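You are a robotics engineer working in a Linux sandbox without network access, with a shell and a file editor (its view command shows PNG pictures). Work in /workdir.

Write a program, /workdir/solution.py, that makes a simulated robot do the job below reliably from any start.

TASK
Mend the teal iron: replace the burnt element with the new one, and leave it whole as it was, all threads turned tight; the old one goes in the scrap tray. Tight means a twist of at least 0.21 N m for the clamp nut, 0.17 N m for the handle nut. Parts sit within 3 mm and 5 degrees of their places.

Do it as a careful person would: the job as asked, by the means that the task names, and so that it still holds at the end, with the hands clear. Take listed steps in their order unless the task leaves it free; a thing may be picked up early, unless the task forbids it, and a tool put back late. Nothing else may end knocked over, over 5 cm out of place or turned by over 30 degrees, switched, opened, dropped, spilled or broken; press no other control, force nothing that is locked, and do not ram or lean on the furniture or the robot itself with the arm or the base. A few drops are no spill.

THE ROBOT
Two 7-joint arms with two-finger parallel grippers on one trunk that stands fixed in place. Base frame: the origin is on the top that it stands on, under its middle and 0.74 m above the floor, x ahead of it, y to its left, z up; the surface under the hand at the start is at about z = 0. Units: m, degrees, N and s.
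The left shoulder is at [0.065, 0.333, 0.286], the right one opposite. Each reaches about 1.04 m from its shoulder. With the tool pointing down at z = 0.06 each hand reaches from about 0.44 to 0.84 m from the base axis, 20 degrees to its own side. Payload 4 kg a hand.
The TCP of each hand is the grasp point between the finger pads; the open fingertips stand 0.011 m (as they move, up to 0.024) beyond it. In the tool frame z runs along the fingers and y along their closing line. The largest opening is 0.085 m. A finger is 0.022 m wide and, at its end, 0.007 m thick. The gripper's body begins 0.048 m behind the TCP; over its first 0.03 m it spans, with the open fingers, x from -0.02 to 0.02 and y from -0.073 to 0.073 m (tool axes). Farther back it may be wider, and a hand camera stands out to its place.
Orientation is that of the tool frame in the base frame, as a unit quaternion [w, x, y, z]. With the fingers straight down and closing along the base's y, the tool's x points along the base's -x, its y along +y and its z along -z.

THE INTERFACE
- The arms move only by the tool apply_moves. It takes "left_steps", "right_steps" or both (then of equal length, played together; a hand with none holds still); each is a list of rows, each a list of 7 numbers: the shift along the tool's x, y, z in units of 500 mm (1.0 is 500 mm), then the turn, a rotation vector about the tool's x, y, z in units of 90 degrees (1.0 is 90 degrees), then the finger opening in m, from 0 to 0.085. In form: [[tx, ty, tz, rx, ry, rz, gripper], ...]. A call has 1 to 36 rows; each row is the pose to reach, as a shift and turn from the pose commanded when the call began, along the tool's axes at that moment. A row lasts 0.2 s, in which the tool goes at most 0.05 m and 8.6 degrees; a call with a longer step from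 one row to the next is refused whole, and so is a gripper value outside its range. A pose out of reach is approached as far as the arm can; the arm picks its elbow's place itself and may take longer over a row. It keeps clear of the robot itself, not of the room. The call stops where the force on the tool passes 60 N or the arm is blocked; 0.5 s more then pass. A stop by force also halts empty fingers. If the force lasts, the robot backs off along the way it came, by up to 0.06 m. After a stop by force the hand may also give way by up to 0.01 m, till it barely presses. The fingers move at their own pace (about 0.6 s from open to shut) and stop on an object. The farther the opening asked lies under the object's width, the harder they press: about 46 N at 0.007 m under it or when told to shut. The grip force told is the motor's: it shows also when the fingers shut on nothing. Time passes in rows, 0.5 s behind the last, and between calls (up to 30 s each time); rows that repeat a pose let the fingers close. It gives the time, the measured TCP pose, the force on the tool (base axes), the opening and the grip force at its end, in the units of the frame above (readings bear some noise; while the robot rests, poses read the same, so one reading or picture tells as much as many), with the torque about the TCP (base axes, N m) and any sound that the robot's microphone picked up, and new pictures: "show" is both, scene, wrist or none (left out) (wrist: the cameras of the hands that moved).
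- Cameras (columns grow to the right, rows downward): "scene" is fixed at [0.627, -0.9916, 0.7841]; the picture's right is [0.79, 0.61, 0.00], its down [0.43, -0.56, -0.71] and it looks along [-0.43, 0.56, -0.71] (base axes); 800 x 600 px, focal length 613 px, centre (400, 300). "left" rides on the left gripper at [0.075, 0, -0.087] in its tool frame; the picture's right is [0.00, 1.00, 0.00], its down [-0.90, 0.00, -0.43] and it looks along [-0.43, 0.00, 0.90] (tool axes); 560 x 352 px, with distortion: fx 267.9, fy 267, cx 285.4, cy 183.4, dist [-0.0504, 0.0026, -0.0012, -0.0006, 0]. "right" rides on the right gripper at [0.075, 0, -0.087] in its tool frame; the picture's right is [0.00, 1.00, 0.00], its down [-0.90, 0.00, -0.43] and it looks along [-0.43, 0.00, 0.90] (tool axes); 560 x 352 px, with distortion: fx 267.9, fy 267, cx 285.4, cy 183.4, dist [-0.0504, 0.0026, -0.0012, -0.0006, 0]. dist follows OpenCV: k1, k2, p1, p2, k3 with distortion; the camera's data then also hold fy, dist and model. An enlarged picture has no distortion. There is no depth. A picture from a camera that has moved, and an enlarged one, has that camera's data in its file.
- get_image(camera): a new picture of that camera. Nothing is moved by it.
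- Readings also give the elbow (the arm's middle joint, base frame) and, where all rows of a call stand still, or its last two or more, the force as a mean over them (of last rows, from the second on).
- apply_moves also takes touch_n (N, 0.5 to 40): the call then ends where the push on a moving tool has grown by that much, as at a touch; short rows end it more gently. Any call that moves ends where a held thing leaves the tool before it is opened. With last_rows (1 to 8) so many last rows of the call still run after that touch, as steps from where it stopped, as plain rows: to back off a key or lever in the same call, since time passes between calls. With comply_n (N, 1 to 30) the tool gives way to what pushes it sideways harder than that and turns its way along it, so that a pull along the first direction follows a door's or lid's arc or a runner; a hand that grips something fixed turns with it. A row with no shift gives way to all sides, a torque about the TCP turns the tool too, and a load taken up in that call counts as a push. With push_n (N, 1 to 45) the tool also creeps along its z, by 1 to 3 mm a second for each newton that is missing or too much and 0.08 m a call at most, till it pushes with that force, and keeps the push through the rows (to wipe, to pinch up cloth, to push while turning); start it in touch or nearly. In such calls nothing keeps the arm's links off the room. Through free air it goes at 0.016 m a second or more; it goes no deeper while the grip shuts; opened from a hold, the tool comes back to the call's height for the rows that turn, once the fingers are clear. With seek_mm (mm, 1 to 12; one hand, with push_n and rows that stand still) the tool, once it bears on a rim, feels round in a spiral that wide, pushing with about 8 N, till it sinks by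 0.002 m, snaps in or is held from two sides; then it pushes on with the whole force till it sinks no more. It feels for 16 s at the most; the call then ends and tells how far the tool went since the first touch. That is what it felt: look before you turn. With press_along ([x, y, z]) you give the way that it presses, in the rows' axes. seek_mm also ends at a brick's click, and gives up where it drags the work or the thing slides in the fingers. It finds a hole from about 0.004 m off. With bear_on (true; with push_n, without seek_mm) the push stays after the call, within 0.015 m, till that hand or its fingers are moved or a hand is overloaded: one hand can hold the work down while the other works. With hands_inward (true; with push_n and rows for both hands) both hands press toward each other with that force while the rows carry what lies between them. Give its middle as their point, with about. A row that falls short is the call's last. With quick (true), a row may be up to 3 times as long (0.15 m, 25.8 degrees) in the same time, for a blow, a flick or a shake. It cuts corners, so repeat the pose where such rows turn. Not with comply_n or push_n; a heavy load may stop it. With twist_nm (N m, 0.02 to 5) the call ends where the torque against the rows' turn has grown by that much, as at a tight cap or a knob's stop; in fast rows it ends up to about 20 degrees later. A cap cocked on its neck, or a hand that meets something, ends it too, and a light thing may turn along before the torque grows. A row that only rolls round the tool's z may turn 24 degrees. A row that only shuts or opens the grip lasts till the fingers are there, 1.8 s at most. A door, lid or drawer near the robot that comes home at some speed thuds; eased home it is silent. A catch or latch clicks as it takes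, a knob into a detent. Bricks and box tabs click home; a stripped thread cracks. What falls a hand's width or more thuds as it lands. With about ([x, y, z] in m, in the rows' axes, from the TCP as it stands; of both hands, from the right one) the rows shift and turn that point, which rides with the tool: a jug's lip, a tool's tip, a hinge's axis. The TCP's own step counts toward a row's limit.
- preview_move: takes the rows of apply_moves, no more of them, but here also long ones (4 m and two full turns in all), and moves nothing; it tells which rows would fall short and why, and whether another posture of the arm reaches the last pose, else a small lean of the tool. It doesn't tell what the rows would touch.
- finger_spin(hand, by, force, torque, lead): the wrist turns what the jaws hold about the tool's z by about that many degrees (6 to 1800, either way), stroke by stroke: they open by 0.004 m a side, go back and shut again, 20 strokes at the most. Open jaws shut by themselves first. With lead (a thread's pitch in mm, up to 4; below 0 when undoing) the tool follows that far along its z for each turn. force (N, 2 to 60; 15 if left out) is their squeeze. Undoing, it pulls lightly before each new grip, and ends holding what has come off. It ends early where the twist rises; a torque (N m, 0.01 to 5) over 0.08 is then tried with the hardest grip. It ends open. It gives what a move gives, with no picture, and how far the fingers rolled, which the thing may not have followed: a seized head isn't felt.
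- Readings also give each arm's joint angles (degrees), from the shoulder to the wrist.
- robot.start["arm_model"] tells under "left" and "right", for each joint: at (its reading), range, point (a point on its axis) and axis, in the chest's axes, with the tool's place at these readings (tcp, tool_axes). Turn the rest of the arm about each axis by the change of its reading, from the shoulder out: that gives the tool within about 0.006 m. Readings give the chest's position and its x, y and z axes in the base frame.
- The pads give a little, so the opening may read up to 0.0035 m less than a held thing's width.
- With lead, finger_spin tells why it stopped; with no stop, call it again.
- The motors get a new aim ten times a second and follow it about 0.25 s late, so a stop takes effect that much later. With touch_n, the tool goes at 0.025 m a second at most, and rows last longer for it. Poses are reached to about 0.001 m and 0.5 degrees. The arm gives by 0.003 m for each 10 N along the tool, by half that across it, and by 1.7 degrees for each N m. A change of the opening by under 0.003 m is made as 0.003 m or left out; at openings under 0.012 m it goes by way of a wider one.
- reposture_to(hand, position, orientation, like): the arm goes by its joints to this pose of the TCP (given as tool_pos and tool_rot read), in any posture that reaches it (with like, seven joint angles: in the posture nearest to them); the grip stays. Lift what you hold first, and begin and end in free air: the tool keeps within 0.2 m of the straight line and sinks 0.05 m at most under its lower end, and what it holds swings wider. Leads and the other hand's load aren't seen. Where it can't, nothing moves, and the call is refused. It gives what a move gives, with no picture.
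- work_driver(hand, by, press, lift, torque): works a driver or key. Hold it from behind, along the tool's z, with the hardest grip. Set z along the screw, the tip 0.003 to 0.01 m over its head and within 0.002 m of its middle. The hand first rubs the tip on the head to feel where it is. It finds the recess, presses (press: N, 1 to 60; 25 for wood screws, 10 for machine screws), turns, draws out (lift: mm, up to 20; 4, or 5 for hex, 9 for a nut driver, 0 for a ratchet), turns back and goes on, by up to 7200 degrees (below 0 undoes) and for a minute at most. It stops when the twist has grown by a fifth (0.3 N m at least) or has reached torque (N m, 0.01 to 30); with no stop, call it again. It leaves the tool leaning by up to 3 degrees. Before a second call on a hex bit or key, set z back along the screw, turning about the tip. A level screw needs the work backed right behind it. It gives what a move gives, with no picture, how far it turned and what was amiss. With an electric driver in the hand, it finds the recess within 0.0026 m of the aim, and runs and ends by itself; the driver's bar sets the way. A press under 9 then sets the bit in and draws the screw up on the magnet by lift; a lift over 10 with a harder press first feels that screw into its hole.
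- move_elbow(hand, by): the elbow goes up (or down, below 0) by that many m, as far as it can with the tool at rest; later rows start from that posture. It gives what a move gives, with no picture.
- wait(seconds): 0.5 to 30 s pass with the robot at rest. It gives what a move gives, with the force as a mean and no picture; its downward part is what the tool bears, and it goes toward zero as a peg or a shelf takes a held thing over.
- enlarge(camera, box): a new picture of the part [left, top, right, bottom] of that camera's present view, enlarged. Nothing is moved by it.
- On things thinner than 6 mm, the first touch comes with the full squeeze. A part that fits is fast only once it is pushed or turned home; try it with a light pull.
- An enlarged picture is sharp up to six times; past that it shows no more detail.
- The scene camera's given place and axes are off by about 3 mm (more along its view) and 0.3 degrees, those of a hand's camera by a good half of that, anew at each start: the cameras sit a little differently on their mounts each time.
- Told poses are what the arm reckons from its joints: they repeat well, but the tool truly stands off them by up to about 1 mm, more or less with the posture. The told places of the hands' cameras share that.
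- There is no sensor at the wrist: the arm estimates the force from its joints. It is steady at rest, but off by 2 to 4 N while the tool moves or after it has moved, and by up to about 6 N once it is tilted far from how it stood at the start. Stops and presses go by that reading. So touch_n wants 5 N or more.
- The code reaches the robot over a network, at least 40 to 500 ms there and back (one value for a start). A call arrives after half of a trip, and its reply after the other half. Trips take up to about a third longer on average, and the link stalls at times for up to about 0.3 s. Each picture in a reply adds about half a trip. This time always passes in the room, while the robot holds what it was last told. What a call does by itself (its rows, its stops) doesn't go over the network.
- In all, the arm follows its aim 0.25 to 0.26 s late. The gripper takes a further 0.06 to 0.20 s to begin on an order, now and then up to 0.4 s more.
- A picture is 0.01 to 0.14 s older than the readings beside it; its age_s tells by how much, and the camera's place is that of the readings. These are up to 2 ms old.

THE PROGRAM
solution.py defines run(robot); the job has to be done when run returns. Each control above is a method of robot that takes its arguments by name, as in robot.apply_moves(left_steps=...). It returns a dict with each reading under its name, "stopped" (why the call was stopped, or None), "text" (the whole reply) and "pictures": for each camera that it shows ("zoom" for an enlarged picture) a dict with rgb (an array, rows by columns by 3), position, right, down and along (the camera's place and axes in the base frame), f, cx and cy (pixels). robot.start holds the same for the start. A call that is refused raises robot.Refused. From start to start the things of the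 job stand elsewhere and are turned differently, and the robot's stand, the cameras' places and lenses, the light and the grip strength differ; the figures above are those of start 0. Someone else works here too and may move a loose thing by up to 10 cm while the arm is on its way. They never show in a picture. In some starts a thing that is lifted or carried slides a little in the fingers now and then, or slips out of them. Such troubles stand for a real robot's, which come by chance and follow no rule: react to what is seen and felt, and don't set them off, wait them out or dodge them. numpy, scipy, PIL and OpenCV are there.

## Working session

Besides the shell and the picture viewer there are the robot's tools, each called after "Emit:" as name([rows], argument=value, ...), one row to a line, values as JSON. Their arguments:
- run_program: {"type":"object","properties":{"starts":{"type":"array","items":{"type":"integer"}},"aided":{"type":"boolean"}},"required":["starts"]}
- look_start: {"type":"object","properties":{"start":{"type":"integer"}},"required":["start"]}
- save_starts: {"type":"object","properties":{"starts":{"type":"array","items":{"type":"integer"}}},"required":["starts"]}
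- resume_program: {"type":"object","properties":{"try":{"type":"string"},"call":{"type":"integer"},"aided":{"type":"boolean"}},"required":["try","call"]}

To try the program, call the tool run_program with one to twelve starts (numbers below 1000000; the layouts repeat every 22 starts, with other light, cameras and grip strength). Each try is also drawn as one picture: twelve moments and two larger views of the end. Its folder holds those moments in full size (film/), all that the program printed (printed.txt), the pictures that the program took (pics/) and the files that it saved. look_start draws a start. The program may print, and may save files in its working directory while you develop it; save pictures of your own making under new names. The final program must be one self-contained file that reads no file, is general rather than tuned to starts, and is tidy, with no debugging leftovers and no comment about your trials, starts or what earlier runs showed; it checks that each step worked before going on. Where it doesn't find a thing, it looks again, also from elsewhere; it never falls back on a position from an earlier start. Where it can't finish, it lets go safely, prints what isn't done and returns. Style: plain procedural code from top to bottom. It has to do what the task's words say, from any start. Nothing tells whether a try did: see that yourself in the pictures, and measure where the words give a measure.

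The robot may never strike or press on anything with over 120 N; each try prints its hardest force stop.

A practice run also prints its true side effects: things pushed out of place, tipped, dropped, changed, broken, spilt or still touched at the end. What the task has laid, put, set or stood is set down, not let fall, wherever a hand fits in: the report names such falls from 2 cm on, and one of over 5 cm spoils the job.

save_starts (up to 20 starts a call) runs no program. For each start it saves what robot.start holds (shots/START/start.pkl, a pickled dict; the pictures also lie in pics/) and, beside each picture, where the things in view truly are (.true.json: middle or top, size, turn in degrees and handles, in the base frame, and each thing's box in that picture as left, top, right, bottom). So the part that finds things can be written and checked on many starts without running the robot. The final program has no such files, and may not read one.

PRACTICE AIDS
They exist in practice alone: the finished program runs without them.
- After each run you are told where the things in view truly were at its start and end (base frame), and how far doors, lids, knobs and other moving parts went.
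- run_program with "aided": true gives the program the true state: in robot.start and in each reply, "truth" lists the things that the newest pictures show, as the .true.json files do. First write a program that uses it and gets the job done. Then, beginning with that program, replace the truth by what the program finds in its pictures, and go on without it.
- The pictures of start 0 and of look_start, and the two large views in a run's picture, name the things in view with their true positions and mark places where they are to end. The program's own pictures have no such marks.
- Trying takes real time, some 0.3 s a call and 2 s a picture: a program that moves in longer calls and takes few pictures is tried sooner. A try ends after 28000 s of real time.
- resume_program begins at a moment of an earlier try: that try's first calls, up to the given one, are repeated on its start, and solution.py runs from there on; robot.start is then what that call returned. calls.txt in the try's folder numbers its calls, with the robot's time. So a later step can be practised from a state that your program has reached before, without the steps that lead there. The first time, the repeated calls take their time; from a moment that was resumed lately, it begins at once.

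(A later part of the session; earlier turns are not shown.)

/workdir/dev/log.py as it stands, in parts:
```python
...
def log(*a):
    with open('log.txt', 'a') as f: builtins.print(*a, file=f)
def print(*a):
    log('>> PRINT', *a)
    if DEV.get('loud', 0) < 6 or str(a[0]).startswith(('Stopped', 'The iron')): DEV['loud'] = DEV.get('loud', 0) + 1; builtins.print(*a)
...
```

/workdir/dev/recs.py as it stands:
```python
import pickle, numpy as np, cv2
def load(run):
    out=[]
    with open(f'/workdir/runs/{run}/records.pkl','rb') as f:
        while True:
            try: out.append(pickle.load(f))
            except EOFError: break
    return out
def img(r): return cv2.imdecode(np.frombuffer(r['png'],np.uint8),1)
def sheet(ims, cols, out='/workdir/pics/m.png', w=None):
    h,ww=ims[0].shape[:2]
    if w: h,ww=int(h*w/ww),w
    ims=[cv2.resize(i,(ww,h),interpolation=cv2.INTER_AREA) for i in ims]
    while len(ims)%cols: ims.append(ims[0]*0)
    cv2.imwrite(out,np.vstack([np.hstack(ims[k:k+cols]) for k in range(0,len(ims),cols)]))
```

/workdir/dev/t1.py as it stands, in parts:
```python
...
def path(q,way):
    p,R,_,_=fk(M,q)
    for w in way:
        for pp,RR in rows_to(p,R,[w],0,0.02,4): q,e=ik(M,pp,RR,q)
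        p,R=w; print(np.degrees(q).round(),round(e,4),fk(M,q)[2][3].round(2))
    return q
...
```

View /workdir/runs/033_start41/film.png

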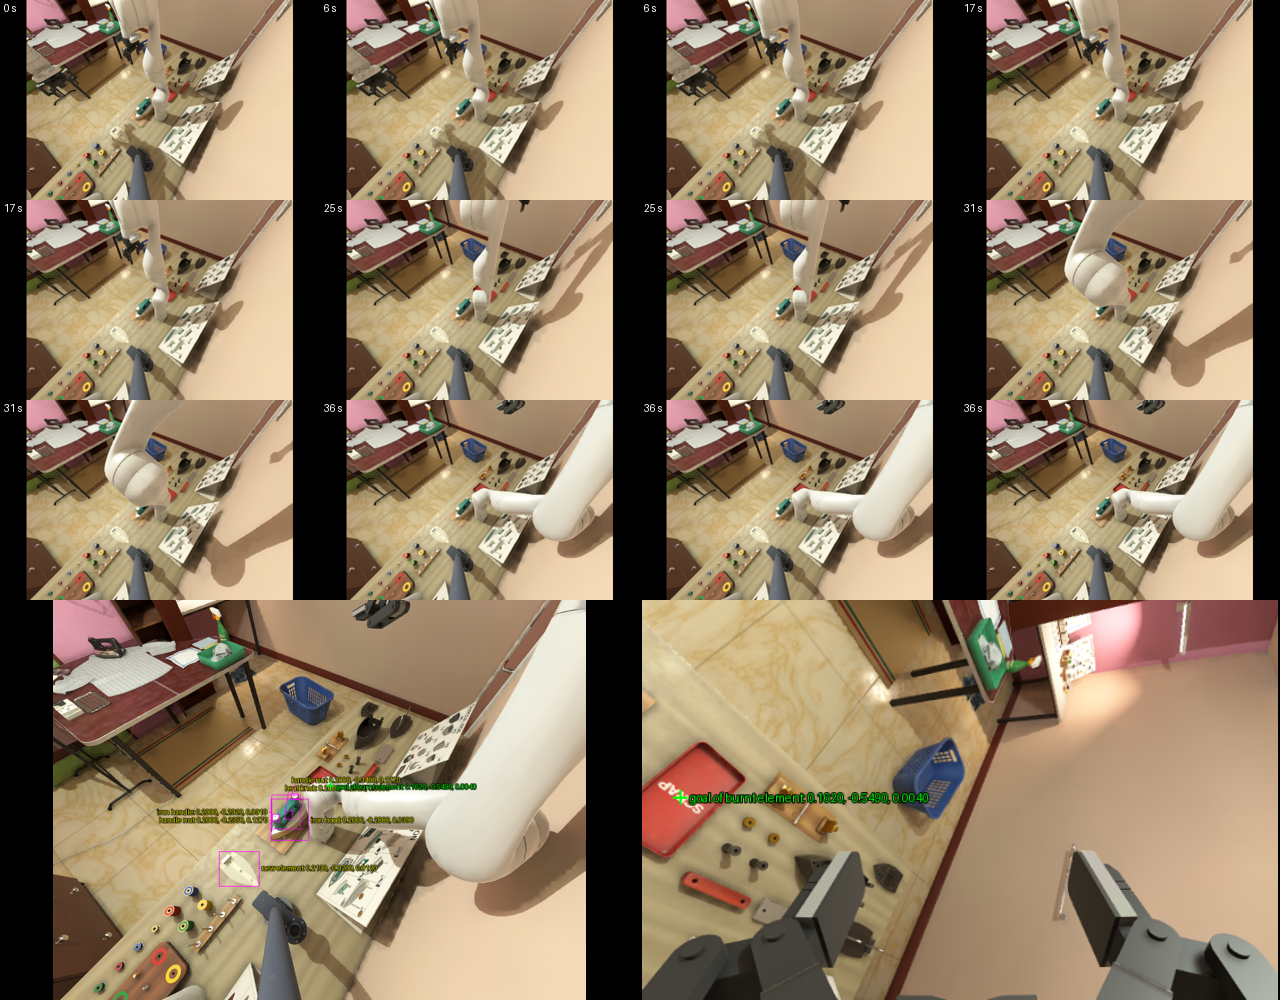

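```bash
cd /workdir && python - <<'E'
import re,glob,numpy as np
n=0;D=[]
for f in sorted(glob.glob('runs/033*/log.txt')):
    for l in open(f):
        m=re.search(r"\] (\w) repos0 \{'like': (\[.*?\])\}.* q(\[.*?\])",l)
        if m:
            a,b=np.array(eval(m[2])),np.array(eval(m[3])); d=np.abs(a-b).max(); n+=1
            if abs(a[1])>1: D.append(d)
            if d>7 and abs(a[1])>1: print(f[9:17],l.split()[0],m[1],a.astype(int).tolist(),b.tolist())
print(n,np.percentile(D,[50,80,90,95,99]))
E
```

```text
start24/ 17 r [-41, -33, 29, 58, 20, 91, 44] [-63, -26, 37, 58, -6, 89, 60]
start24/ 24 r [-59, -2, 0, 119, -6, 54, 32] [-49, -2, 10, 119, -6, 54, 31]
start28/ 83 r [-72, 4, 0, 122, 0, 54, -168] [-64, 4, 8, 122, -1, 54, -167]
start28/ 270 r [-70, 6, 0, 130, -3, 50, -18] [-63, 6, 8, 130, -4, 50, -17]
start28/ 314 r [-115, 5, -50, 133, 5, 44, -88] [-108, 4, -42, 133, 4, 44, -87]
start32/ 274 r [-115, 5, -50, 133, 5, 44, -88] [-107, 4, -41, 133, 3, 44, -86]
start32/ 488 r [-115, 5, -50, 133, 5, 44, 32] [-106, 3, -40, 134, 3, 44, 34]
start32/ 612 r [-108, 2, 0, 134, 0, 44, 19] [-94, 2, 15, 134, 0, 44, 20]
start34/ 17 r [-156, -11, 25, 126, -1, 73, 151] [-148, -12, 31, 126, 1, 73, 148]
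start35/ 25 l [36, -4, 13, 53, -13, 99, -9] [27, -3, 6, 53, -15, 99, -9]
start35/ 399 r [-92, 3, -25, 134, 2, 44, -145] [-78, 2, -11, 134, 1, 44, -144]
start41/ 17 r [-49, -32, 21, 58, 19, 92, 45] [-71, -28, 28, 58, -4, 90, 60]
start41/ 18 r [160, -42, -37, 114, -8, 65, 150] [-17, -46, 16, 65, 4, 98, 90]
start43/ 17 r [-41, 2, 0, 115, -11, 60, 76] [-30, 1, 11, 116, -12, 60, 76]
756 [ 1.    3.    4.    5.   10.31]
```

```bash
cd /workdir && f() { grep -n -B$3 -A$4 "$2" runs/033_start$1/log.txt | cut -c1-215 | sed 's/\[.head pan.*//'; echo; }; f 24 "knob does not come" 14 12; f 24 "not close on the knob" 12 3
```

```text
270-238 [643] r apply5 {'push_n': 45, 'bear_on': True} p[0.2, -0.3891, 0.0862] a[-90.0, 46.0, 180.0] F[1.8, -4.9, 46.3] T-0.02 w0.0248 q[-65, 39, -1, 132, -23, 54, -6]  
271-## [643] approach knob
272-239 [652] l repos0 {'like': [75.0, 42.0, 0.0, 77.0, -9.0, 39.0, -159.0]} p[0.1999, -0.3343, 0.1699] a[90.0, 24.0, 180.0] F[1.0, 1.3, 1.6] T-0.14 w0.0419 q[77, 41, 2, 77, -12, 39, -157]  
273-240 [653] l apply1  p[0.1997, -0.3341, 0.1703] a[90.0, 24.0, 180.0] F[1.1, 1.1, 1.5] T-0.15 w0.0479 q[77, 41, 2, 77, -12, 39, -157]  
274-   truth knob [0.2, -0.342, 0.069] 90.0 0 off [ 0. -1.  0.]
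275-242 [654] l apply1  p[0.1999, -0.3351, 0.1704] a[90.0, 24.0, 180.0] F[0.2, 0.8, 1.4] T-0.11 w0.0479 q[77, 42, 3, 77, -12, 39, -157]  
276-243 [658] l apply5 {'touch_n': 6} p[0.2, -0.3354, 0.0894] a[90.0, 24.0, 180.0] F[0.4, 0.9, 1.0] T-0.02 w0.0479 q[75, 48, 0, 81, -13, 28, -155]  
277-244 [660] l apply1  p[0.1999, -0.3352, 0.0896] a[90.0, 24.0, 180.0] F[0.3, 1.0, 1.0] T-0.02 w0.036 q[75, 48, 0, 81, -13, 28, -155]  
278-245 [664] l apply18 {'touch_n': 36} p[0.1994, -0.333, 0.09] a[90.0, 22.0, 180.0] F[0.7, -0.3, 0.8] T-0.08 w0.036 q[76, 48, 2, 79, -13, 32, -156] row 18 (left hand): the arm was blocked 
279-246 [666] l apply18 {'touch_n': 8} p[0.1994, -0.3331, 0.09] a[90.0, 22.0, 180.0] F[0.8, 0.7, 1.0] T-0.09 w0.036 q[76, 48, 2, 79, -13, 32, -156] row 4 (left hand): TOUCH 
280-## [666] lift knob
281-247 [667] l apply5 {'touch_n': 10} p[0.1994, -0.333, 0.09] a[90.0, 23.0, 180.0] F[1.0, 0.9, 1.9] T-0.12 w0.036 q[76, 48, 2, 80, -13, 31, -156] row 1 (left hand): TOUCH 
282-248 [669] l apply5 {'touch_n': 10} p[0.1994, -0.333, 0.09] a[90.0, 23.0, 180.0] F[1.0, 0.7, 1.3] T-0.1 w0.036 q[77, 48, 2, 80, -13, 31, -155] row 1 (left hand): TOUCH 
283-249 [671] r apply8  p[0.1995, -0.4504, 0.1419] a[-90.0, 44.0, 180.0] F[0.3, 2.0, 0.0] T-0.16 w0.0244 q[-66, 32, 2, 121, -17, 70, -9]  
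284:>> PRINT the knob does not come up
285-## [671] free_hands
286-250 [672] l apply36 {'touch_n': 6} p[0.1994, -0.3331, 0.0901] a[90.0, 23.0, 180.0] F[0.7, 0.2, 1.9] T-0.07 w0.036 q[77, 48, 2, 80, -14, 31, -155] row 3 (left hand): TOUCH 
287-251 [673] l apply36 {'touch_n': 6} p[0.1994, -0.3331, 0.0901] a[90.0, 23.0, 180.0] F[0.8, 0.1, 1.9] T-0.09 w0.036 q[77, 48, 2, 80, -14, 31, -155] row 3 (left hand): TOUCH 
288-252 [675] l apply1  p[0.1994, -0.333, 0.09] a[90.0, 23.0, 180.0] F[0.7, 0.3, 1.5] T-0.06 w0.0475 q[77, 48, 2, 80, -14, 31, -155]  
289-253 [676] l apply4  p[0.1991, -0.3322, 0.1701] a[90.0, 23.0, 180.0] F[1.1, 0.8, 1.5] T-0.13 w0.0475 q[78, 42, 4, 75, -13, 42, -157]  
290-254 [678] r apply4  p[0.1995, -0.4492, 0.2015] a[-90.0, 44.0, 180.0] F[0.3, 0.4, 0.8] T-0.15 w0.0244 q[-65, 24, 3, 118, -16, 81, -13]  
291-255 [681] r repos0 {'like': [-80.0, 0.0, 0.0, 55.0, 0.0, 100.0, 0.0]} p[0.1291, -0.712, 0.607] a[-80.0, -25.0, 180.0] F[1.2, -0.6, -2.2] T-0.26 w0.0244 q[-74, 0, 6, 55, 0, 100, 0]  
292-256 [684] l repos0 {'like': [76.0, 40.0, 0.0, 61.0, -1.0, 75.0, -166.0]} p[0.1996, -0.2558, 0.2452] a[90.0, 5.0, 180.0] F[0.1, 1.2, 1.1] T0.02 w0.0479 q[76, 40, 1, 61, -2, 75, -166]  
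293-257 [685] l apply1  p[0.1997, -0.2558, 0.2448] a[90.0, 5.0, 180.0] F[0.5, 0.7, 0.6] T0.02 w0.0475 q[76, 40, 1, 61, -2, 75, -166]  
294-   truth knob [0.2, -0.34, 0.069] 90.0 0 off [ 0.5603 -1.0221 -0.3439]
295-   truth knob [0.2, -0.34, 0.069] 90.0 0 off [0. 0. 0.]
296-## [685] plan_route knob bench

793-   truth sole [0.2, -0.328, 0.07] 89.0 0 off [0. 0. 0.]
794-## [1634] bring knob iron
795-## [1634] plan_route knob iron
796-   -> 0.7s {'keys': [[0.14, -0.17, 0.025, -89.0, 0.0, 180.0], [0.2, -0.339, 0.087, -91.0, 0.0, 180.0]], 'cost': 2.442}
797-## [1634] approach knob
798-686 [1637] l repos0 {'like': [64.0, 60.0, -3.0, 23.0, -0.0, 82.0, 1.0]} p[0.3683, -0.3571, 0.2357] a[-66.0, -14.0, 177.0] F[0.6, -0.6, 0.9] T-0.08 w0.0548 q[64, 60, -3, 23, 0, 82, 1]  
799-687 [1640] l repos0 {'like': [81.0, 34.0, -0.0, 86.0, -0.0, 60.0, 8.0]} p[0.1401, -0.1699, 0.1702] a[-89.0, 0.0, 180.0] F[2.0, -0.4, 0.6] T0.13 w0.0548 q[80, 34, -2, 86, 1, 60, 7]  
800-688 [1641] l apply1  p[0.1403, -0.1701, 0.1703] a[-89.0, 0.0, 180.0] F[1.9, -0.5, 0.8] T0.14 w0.0488 q[80, 34, -2, 86, 1, 60, 7]  
801-   truth knob [0.14, -0.17, 0.007] 91.0 0 off [0. 0. 0.]
802-690 [1642] l apply1  p[0.1403, -0.1701, 0.1703] a[-89.0, 0.0, 180.0] F[1.9, -0.5, 0.9] T0.14 w0.0488 q[80, 34, -2, 86, 1, 60, 7]  
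803-691 [1649] l apply8 {'touch_n': 6} p[0.1398, -0.1696, 0.0247] a[-89.0, 0.0, 180.0] F[1.7, 0.9, 0.7] T0.0 w0.0488 q[79, 46, -2, 94, 2, 40, 6]  
804-692 [1650] l apply1  p[0.1398, -0.1696, 0.0251] a[-89.0, 0.0, 180.0] F[1.8, 1.0, 0.8] T0.0 w0.0 q[79, 46, -2, 94, 2, 40, 6]  
805:>> PRINT the fingers did not close on the knob
806-## [1650] free_hands
807-693 [1652] l apply1  p[0.1398, -0.1696, 0.025] a[-89.0, 0.0, 180.0] F[1.7, 1.0, 0.7] T-0.01 w0.0119 q[79, 46, -2, 94, 2, 40, 6]  
808-694 [1654] l apply8  p[0.1399, -0.1703, 0.1707] a[-89.0, 0.0, 180.0] F[0.8, -0.7, 0.8] T-0.04 w0.0119 q[80, 34, -2, 86, 1, 60, 7]  
```

```bash
cd /workdir && for s in 24 30 31 34 40; do echo == $s; grep -n -A3 "'touch_n': 36" runs/033_start$s/log.txt | cut -c1-215 | sed 's/\[.head pan.*\]\]*//' ; done; for s in 23 24 25 28 30 31 32 43; do grep -A8 "press_knob" runs/033_start$s/log.txt | grep "push_n" | cut -c1-215; done
```

```text
== 24
278:245 [664] l apply18 {'touch_n': 36} p[0.1994, -0.333, 0.09] a[90.0, 22.0, 180.0] F[0.7, -0.3, 0.8] T-0.08 w0.036 q[76, 48, 2, 79, -13, 32, -156] row 18 (left hand): the arm was blocked 
279-246 [666] l apply18 {'touch_n': 8} p[0.1994, -0.3331, 0.09] a[90.0, 22.0, 180.0] F[0.8, 0.7, 1.0] T-0.09 w0.036 q[76, 48, 2, 79, -13, 32, -156] row 4 (left hand): TOUCH 
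280-## [666] lift knob
281-247 [667] l apply5 {'touch_n': 10} p[0.1994, -0.333, 0.09] a[90.0, 23.0, 180.0] F[1.0, 0.9, 1.9] T-0.12 w0.036 q[76, 48, 2, 80, -13, 31, -156] row 1 (left hand): TOUCH 
--
312:272 [730] l apply18 {'touch_n': 36} p[0.202, -0.3351, 0.1286] a[89.0, 25.0, 180.0] F[0.9, -0.7, 2.2] T-0.08 w0.036 q[75, 44, 0, 80, -11, 32, -156]  ['heard: pop']
313-## [730] lift knob
314-273 [733] l apply3 {'touch_n': 10} p[0.2, -0.3334, 0.1742] a[89.0, 24.0, 180.0] F[1.0, -0.1, 0.2] T-0.19 w0.036 q[76, 41, 1, 77, -11, 39, -157]  
315-274 [735] r apply8  p[0.2003, -0.451, 0.1415] a[-90.0, 44.0, 180.0] F[-0.1, 0.8, -0.8] T-0.1 w0.0244 q[-66, 32, 2, 121, -17, 70, -10]  
== 30
289:260 [682] l apply18 {'touch_n': 36} p[0.1999, -0.3364, 0.1256] a[90.0, 24.0, 180.0] F[-1.6, 1.2, 0.5] T0.15 w0.0359 q[76, 45, 2, 79, -12, 33, -157]  ['heard: pop']
290-## [682] lift knob
291-261 [686] l apply3 {'touch_n': 10} p[0.2001, -0.3363, 0.173] a[90.0, 24.0, 180.0] F[-0.7, 0.2, 1.6] T-0.02 w0.0359 q[77, 42, 3, 76, -12, 40, -158]  
292-262 [688] r apply8  p[0.2, -0.4517, 0.1431] a[-90.0, 44.0, 180.0] F[-0.2, 0.6, 1.2] T-0.2 w0.0235 q[-67, 31, 1, 121, -17, 70, -11]  
== 31
228:205 [556] l apply18 {'touch_n': 36} p[0.1999, -0.3353, 0.1248] a[-89.0, -24.0, 180.0] F[0.6, -0.4, -0.8] T-0.12 w0.036 q[74, 45, -2, 79, -7, 33, 19]  ['heard: pop']
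229-## [556] lift knob
230-206 [559] l apply3 {'touch_n': 10} p[0.2004, -0.3356, 0.1743] a[-89.0, -24.0, 180.0] F[0.0, -1.0, -1.0] T-0.15 w0.036 q[75, 42, -2, 76, -6, 40, 18]  
231-207 [561] r apply8  p[0.2003, -0.4497, 0.141] a[-90.0, 44.0, 180.0] F[0.3, -1.6, -0.8] T-0.15 w0.0241 q[-66, 32, 2, 122, -17, 70, -10]  
== 34
205:184 [601] l apply18 {'touch_n': 36} p[0.1999, -0.2844, 0.1252] a[90.0, 24.0, 180.0] F[-0.4, 1.7, -1.4] T-0.07 w0.036 q[74, 39, 1, 91, -16, 27, -151]  ['heard: pop']
206-## [601] lift knob
207-185 [602] l apply1 {'touch_n': 10} p[0.2009, -0.2841, 0.1142] a[90.0, 24.0, 180.0] F[-0.7, 1.6, 0.6] T0.08 w0.036 q[74, 40, 0, 91, -16, 26, -151]  
208-186 [603] r apply8  p[0.2015, -0.3623, 0.1006] a[-90.0, 44.0, 180.0] F[-1.3, 0.9, 0.6] T-0.25 w0.024 q[-62, 34, -1, 137, -26, 51, -6] row 4 (right hand): the held thing left the tool 
== 40
208:189 [572] l apply18 {'touch_n': 36} p[0.1993, -0.2375, 0.1246] a[90.0, 14.0, 180.0] F[1.5, 0.8, -1.7] T-0.07 w0.036 q[75, 38, 2, 89, -7, 39, -159]  ['heard: pop']
209-## [572] lift knob
210-190 [573] l apply1 {'touch_n': 10} p[0.1992, -0.2367, 0.1132] a[90.0, 14.0, 180.0] F[2.2, 0.7, -1.7] T-0.03 w0.036 q[75, 39, 2, 90, -8, 38, -159]  
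211-191 [576] r apply8  p[0.2009, -0.3657, 0.128] a[90.0, -54.0, 180.0] F[-0.9, 0.2, 2.0] T0.03 w0.0235 q[-88, 43, -33, 130, -8, 58, 150]  
444 [1064] r apply5 {'push_n': 45} p[0.487, -0.2752, 0.0997] a[-45.0, -0.0, 180.0] F[-12.1, -2.0, 44.7] T0.2 w0.0 q[8, 32, 2, 107, -2, 41, -50]  ['heard: snap']
714 [1698] l apply5 {'push_n': 45} p[0.1993, -0.341, 0.0999] a[-31.0, -0.0, 180.0] F[-1.8, 16.2, 38.5] T0.12 w0.0 q[78, 63, -1, 39, 0, 78, -47]  ['heard: snap']
463 [1115] r apply5 {'push_n': 45} p[0.482, -0.269, 0.1016] a[136.0, -5.0, 180.0] F[-12.6, -1.8, 44.1] T0.14 w0.0 q[-19, 39, -36, 103, 23, 50, 108]  ['heard: snap']
619 [1728] r apply5 {'push_n': 45} p[0.1498, -0.5421, 0.1002] a[-91.0, 0.0, 180.0] F[-1.3, 5.8, 43.7] T0.09 w0.0 q[-69, 14, -2, 142, 1, 25, -24]  ['heard: snap']
771 [1839] l apply5 {'push_n': 45} p[0.2, -0.3415, 0.1] a[-61.0, -0.0, 180.0] F[-2.5, 17.0, 37.9] T0.07 w0.0 q[78, 64, -1, 38, 1, 78, -18]  ['heard: snap']
702 [1604] l apply5 {'push_n': 45} p[0.2006, -0.3476, 0.1019] a[89.0, 14.0, 180.0] F[-4.4, 18.4, 37.0] T0.18 w0.0 q[77, 53, 0, 63, -5, 51, -163]  ['heard: snap']
643 [1634] r apply5 {'push_n': 45} p[0.15, -0.5421, 0.0999] a[-91.0, 0.0, 180.0] F[-2.9, 7.0, 45.5] T0.11 w0.0 q[-60, 14, 9, 142, -6, 25, -17]  ['heard: snap']
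444 [1156] r apply5 {'push_n': 45} p[0.4884, -0.279, 0.1002] a[-74.0, -0.0, 180.0] F[-11.4, -1.2, 45.2] T-0.05 w0.0 q[8, 32, 2, 107, -1, 41, -80]  ['heard: snap']
```

```bash
cd /workdir && f() { grep -n -B$3 -A$4 "$2" runs/033_start$1/log.txt | cut -c1-200 | sed 's/\[.head pan.*//; s/ q\[[^]]*\]//'; echo; }; f 35 "element does not go home" 14 14; f 30 "element does not go home" 12 3;  f 31 "element does not go home" 12 3
```

```text
528-## [1185] lift new element
529-460 [1192] r apply8 {'touch_n': 10} p[0.1783, -0.3508, 0.1794] a[136.0, -42.0, 180.0] F[-2.3, -1.8, -1.7] T-0.33 w0.0149  
530-461 [1196] r apply12  p[0.1626, -0.6175, 0.1792] a[-179.0, -42.0, 180.0] F[-1.5, -1.0, -1.0] T-0.12 w0.0149  
531->> held new element slide [ 0.7 -0.3  0.1] tilt 0 yaw 0 w 0.0149
532-463 [1198] r apply3  p[0.1625, -0.6176, 0.1792] a[-179.0, -42.0, 180.0] F[-1.4, -0.9, -0.9] T-0.12 w0.0149  
533-## [1198] slide_on new element right
534-464 [1202] r apply36 {'touch_n': 6} p[0.1631, -0.6179, 0.1474] a[-179.0, -42.0, 180.0] F[-0.4, -1.1, 0.3] T0.01 w0.0149 row 14 (right hand): TOUCH 
535-465 [1203] r apply35 {'touch_n': 6} p[0.1629, -0.6175, 0.1474] a[-179.0, -42.0, 180.0] F[-2.0, -1.7, 1.6] T-0.04 w0.0149 row 2 (right hand): TOUCH 
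536-466 [1220] r apply5 {'push_n': 8, 'seek_mm': 2} p[0.1625, -0.6182, 0.1456] a[-180.0, -43.0, 179.0] F[-4.0, 0.1, 4.1] T0.03 w0.0151  ['the right tool went since the
537-467 [1222] r apply34 {'touch_n': 6} p[0.163, -0.6184, 0.1457] a[-180.0, -42.0, 180.0] F[-2.2, -0.4, -1.9] T-0.23 w0.0149 row 2 (right hand): TOUCH 
538-468 [1223] r apply34 {'touch_n': 6} p[0.1638, -0.6188, 0.1454] a[-179.0, -43.0, 180.0] F[-0.5, -1.3, 0.2] T-0.18 w0.0149 row 2 (right hand): TOUCH 
539-469 [1241] r apply5 {'push_n': 8, 'seek_mm': 4} p[0.1604, -0.6191, 0.1465] a[-178.0, -41.0, 180.0] F[5.9, -8.6, 9.0] T-0.26 w0.0151  ['the right tool went since th
540-470 [1242] r apply35 {'touch_n': 6} p[0.1612, -0.6191, 0.1457] a[-178.0, -41.0, 180.0] F[-1.6, -1.0, -0.7] T-0.3 w0.0149 row 2 (right hand): TOUCH 
541-471 [1243] r apply34 {'touch_n': 6} p[0.1617, -0.6191, 0.1456] a[-178.0, -41.0, 179.0] F[-1.1, -1.7, 0.0] T-0.24 w0.0149 row 2 (right hand): TOUCH 
542:>> PRINT the new element does not go home
543-## [1243] free_hands
544-472 [1249] r apply36 {'touch_n': 6} p[0.1617, -0.6191, 0.1456] a[-178.0, -41.0, 179.0] F[-1.2, -2.0, -0.2] T-0.32 w0.0149 row 2 (right hand): TOUCH 
545-473 [1251] r apply36 {'touch_n': 6} p[0.1616, -0.6192, 0.1457] a[-178.0, -41.0, 179.0] F[-1.5, -2.3, -0.2] T-0.34 w0.0149 row 2 (right hand): TOUCH 
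546-474 [1252] r apply1  p[0.1612, -0.6277, 0.1498] a[-178.0, -41.0, 180.0] F[-2.4, -20.1, 10.0] T-0.3 w0.048  
547-475 [1254] r apply4  p[0.1611, -0.6194, 0.2059] a[-178.0, -41.0, 180.0] F[-3.3, -0.6, -1.3] T-0.12 w0.0497  
548-476 [1257] r repos0 {'like': [-61.0, -5.0, 0.0, 122.0, 10.0, 69.0, -123.0]} p[0.1215, -0.542, 0.2596] a[-180.0, -10.0, 180.0] F[-2.0, -0.1, -0.7] T0.08 w0.0497  
549-477 [1258] r apply1  p[0.1216, -0.5421, 0.2595] a[-180.0, -11.0, 180.0] F[-2.0, -0.2, -0.6] T0.08 w0.0497  
550-   truth new element [0.144, -0.54, 0.112] 92.0 12 off [ -5.176    0.2459 -12.5979]
551-   truth new element [0.144, -0.54, 0.112] 92.0 12 off [0. 0. 0.]
552-## [1258] bring plate iron
553-## [1258] plan_route plate iron
554-   -> 1.2s None
555->> PRINT Stopped, as no way to bring the plate to the iron. Not done: fit the plate; fit the clamp nut; fit the hood; fit the knob; fit the handle; fit the front nut; fit the rear nut.
556-## [1258] free_hands

497-428 [1087] r apply12  p[0.2101, -0.4162, 0.179] a[-180.0, -42.0, 180.0] F[0.6, 2.3, -1.2] T0.07 w0.0149  
498->> held new element slide [-0.2  0.1 -0.7] tilt 0 yaw 0 w 0.0149
499-430 [1088] r apply3  p[0.2102, -0.4157, 0.1789] a[-180.0, -42.0, 180.0] F[0.4, 2.0, -0.8] T0.06 w0.0149  
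500-## [1088] slide_on new element right
501-431 [1091] r apply36 {'touch_n': 6} p[0.2111, -0.416, 0.1478] a[-180.0, -42.0, 180.0] F[1.6, 1.3, 1.5] T-0.07 w0.0149 row 13 (right hand): TOUCH 
502-432 [1092] r apply35 {'touch_n': 6} p[0.2114, -0.416, 0.1475] a[-180.0, -42.0, 180.0] F[1.6, 0.9, 1.8] T-0.12 w0.0149 row 2 (right hand): TOUCH 
503-433 [1110] r apply5 {'push_n': 8, 'seek_mm': 2} p[0.2128, -0.4207, 0.1445] a[-177.0, -43.0, 178.0] F[3.9, 7.5, 10.7] T-0.31 w0.0149  ['the right tool went since t
504-434 [1111] r apply34 {'touch_n': 6} p[0.214, -0.4203, 0.1442] a[-177.0, -43.0, 178.0] F[1.4, 1.9, 1.3] T-0.05 w0.0149 row 3 (right hand): TOUCH 
505-435 [1112] r apply34 {'touch_n': 6} p[0.2139, -0.4203, 0.1441] a[-177.0, -43.0, 178.0] F[0.9, 1.9, 1.2] T-0.08 w0.0149 row 2 (right hand): TOUCH 
506-436 [1136] r apply5 {'push_n': 8, 'seek_mm': 4} p[0.2132, -0.4201, 0.0926] a[-170.0, -42.0, 167.0] F[1.3, 0.2, 7.2] T-0.08 w0.0151  ['the right tool went since th
507-437 [1137] r apply17 {'touch_n': 6} p[0.2135, -0.4198, 0.0909] a[-170.0, -43.0, 167.0] F[0.5, 0.7, 0.4] T-0.14 w0.0149 row 3 (right hand): TOUCH 
508-438 [1138] r apply16 {'touch_n': 6} p[0.2131, -0.4199, 0.0912] a[-171.0, -42.0, 168.0] F[1.2, 0.7, 0.5] T-0.05 w0.0149 row 2 (right hand): TOUCH 
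509:>> PRINT the new element does not go home
510-## [1138] free_hands
511-439 [1141] r apply36 {'touch_n': 6} p[0.2132, -0.4201, 0.091] a[-171.0, -43.0, 168.0] F[0.9, 0.7, 1.0] T0.0 w0.0149 row 2 (right hand): TOUCH 
512-440 [1142] r apply36 {'touch_n': 6} p[0.2133, -0.4202, 0.0909] a[-171.0, -43.0, 168.0] F[0.2, 0.6, 1.4] T0.01 w0.0149 row 2 (right hand): TOUCH 

412-355 [925] r apply10  p[0.2116, -0.4186, 0.1791] a[-179.0, -42.0, 180.0] F[-2.7, -0.4, 0.7] T-0.15 w0.015  
413->> held new element slide [-1.1  0.8 -1.5] tilt 0 yaw 0 w 0.015
414-357 [926] r apply3  p[0.211, -0.4188, 0.1791] a[-179.0, -42.0, 180.0] F[-1.5, -0.1, 1.2] T-0.14 w0.015  
415-## [926] slide_on new element right
416-358 [929] r apply36 {'touch_n': 6} p[0.2106, -0.4186, 0.1492] a[-179.0, -42.0, 180.0] F[-1.1, -1.3, 1.3] T-0.07 w0.015 row 12 (right hand): TOUCH 
417-359 [930] r apply36 {'touch_n': 6} p[0.2112, -0.4189, 0.1481] a[-179.0, -42.0, 180.0] F[-1.3, -1.1, 1.6] T-0.06 w0.015 row 3 (right hand): TOUCH 
418-360 [948] r apply5 {'push_n': 8, 'seek_mm': 2} p[0.2101, -0.4195, 0.146] a[-178.0, -43.0, 178.0] F[0.2, -2.5, 9.1] T-0.73 w0.015  ['the right tool went since the 
419-361 [949] r apply35 {'touch_n': 6} p[0.2101, -0.4195, 0.1459] a[-178.0, -43.0, 178.0] F[-0.5, -1.6, 0.9] T-0.09 w0.015 row 2 (right hand): TOUCH 
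420-362 [950] r apply35 {'touch_n': 6} p[0.2101, -0.4195, 0.1461] a[-178.0, -43.0, 178.0] F[-1.4, -0.7, 1.4] T-0.1 w0.015 row 2 (right hand): TOUCH 
421-363 [967] r apply5 {'push_n': 8, 'seek_mm': 4} p[0.213, -0.4209, 0.1446] a[-176.0, -43.0, 177.0] F[0.7, 2.5, 10.4] T-0.61 w0.015  ['the right tool went since the 
422-364 [968] r apply34 {'touch_n': 6} p[0.2127, -0.4211, 0.1448] a[-176.0, -42.0, 177.0] F[-0.3, -1.0, 2.4] T-0.51 w0.015 row 2 (right hand): TOUCH 
423-365 [969] r apply34 {'touch_n': 6} p[0.212, -0.421, 0.1451] a[-176.0, -42.0, 177.0] F[-0.2, 1.3, 2.4] T-0.37 w0.015 row 2 (right hand): TOUCH 
424:>> PRINT the new element does not go home
425-## [969] free_hands
426-366 [971] r apply36 {'touch_n': 6} p[0.2119, -0.421, 0.1451] a[-176.0, -42.0, 177.0] F[-1.2, 2.0, 1.0] T-0.49 w0.015 row 2 (right hand): TOUCH 
427-367 [972] r apply36 {'touch_n': 6} p[0.2118, -0.421, 0.1451] a[-176.0, -42.0, 177.0] F[0.6, 1.2, 1.8] T-0.42 w0.015 row 2 (right hand): TOUCH 
```

```bash
cd /workdir && python - <<'E'
import sys; sys.path.insert(0,'dev')
from recs import *
R=load('033_start23')
print(len(R),[(i,r['kind'][0]+':'+r['name'][:6]) for i,r in enumerate(R)])
S=[r for r in R if r['kind'] in('sight','stick','held')]
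sheet([img(r) for r in S[:36]],4,w=400)
E
```

```text
159 [(0, 'f:left'), (1, 'f:left'), (2, 'f:left'), (3, 'f:right'), (4, 'f:right'), (5, 'f:right'), (6, 's:all'), (7, 's:iron'), (8, 'w:leafle'), (9, 'w:tray'), (10, 's:tray'), (11, 'w:new el'), (12, 's:new el'), (13, 'w:sole'), (14, 's:sole'), (15, 's:rear n'), (16, 's:sole'), (17, 's:rear n'), (18, 'h:rear n'), (19, 's:rear n'), (20, 's:sole'), (21, 's:front '), (22, 's:sole'), (23, 's:front '), (24, 'h:front '), (25, 's:front '), (26, 's:sole'), (27, 's:handle'), (28, 'h:handle'), (29, 's:handle'), (30, 's:sole'), (31, 's:knob'), (32, 'h:knob'), (33, 's:knob'), (34, 's:sole'), (35, 's:hood'), (36, 'h:hood'), (37, 's:hood'), (38, 's:sole'), (39, 's:clamp '), (40, 's:sole'), (41, 's:clamp '), (42, 'h:clamp '), (43, 's:clamp '), (44, 's:sole'), (45, 's:plate'), (46, 's:burnt '), (47, 'h:plate'), (48, 's:plate'), (49, 's:sole'), (50, 'w:tray'), (51, 's:tray'), (52, 's:burnt '), (53, 'h:burnt '), (54, 's:tray'), (55, 's:burnt '), (56, 's:sole'), (57, 's:new el'), (58, 'h:new el'), (59, 's:new el'), (60, 's:sole'), (61, 's:plate'), (62, 'h:plate'), (63, 's:plate'), (64, 's:sole'), (65, 's:clamp '), (66, 'h:clamp '), (67, 's:clamp '), (68, 's:sole'), (69, 's:clamp '), (70, 's:sole'), (71, 's:hood'), (72, 'h:hood'), (73, 's:hood'), (74, 's:sole'), (75, 's:knob'), (76, 'h:knob'), (77, 's:knob'), (78, 's:sole'), (79, 's:handle'), (80, 'h:handle'), (81, 's:handle'), (82, 's:sole'), (83, 's:front '), (84, 'h:front '), (85, 's:front '), (86, 's:sole'), (87, 's:front '), (88, 's:sole'), (89, 's:front '), (90, 's:sole'), (91, 's:front '), (92, 's:sole'), (93, 's:front '), (94, 's:sole'), (95, 's:front '), (96, 's:sole'), (97, 's:front '), (98, 's:sole'), (99, 's:front '), (100, 's:sole'), (101, 's:front '), (102, 's:sole'), (103,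 's:front '), (104, 's:sole'), (105, 's:front '), (106, 's:sole'), (107, 's:front '), (108, 's:sole'), (109, 's:front '), (110, 's:sole'), (111, 's:front '), (112, 's:sole'), (113, 's:front '), (114, 's:sole'), (115, 's:front '), (116, 's:sole'), (117, 's:front '), (118, 's:sole'), (119, 's:front '), (120, 's:sole'), (121, 's:rear n'), (122, 'h:rear n'), (123, 's:rear n'), (124, 's:sole'), (125, 's:rear n'), (126, 's:sole'), (127, 's:rear n'), (128, 's:sole'), (129, 's:rear n'), (130, 's:sole'), (131, 's:rear n'), (132, 's:sole'), (133, 's:rear n'), (134, 's:sole'), (135, 's:rear n'), (136, 's:sole'), (137, 's:rear n'), (138, 's:sole'), (139, 's:rear n'), (140, 's:sole'), (141, 's:rear n'), (142, 's:sole'), (143, 's:rear n'), (144, 's:sole'), (145, 's:rear n'), (146, 's:sole'), (147, 's:rear n'), (148, 's:sole'), (149, 's:rear n'), (150, 's:sole'), (151, 's:rear n'), (152, 's:sole'), (153, 's:rear n'), (154, 's:sole'), (155, 's:rear n'), (156, 's:sole'), (157, 's:rear n'), (158, 's:sole')]
```

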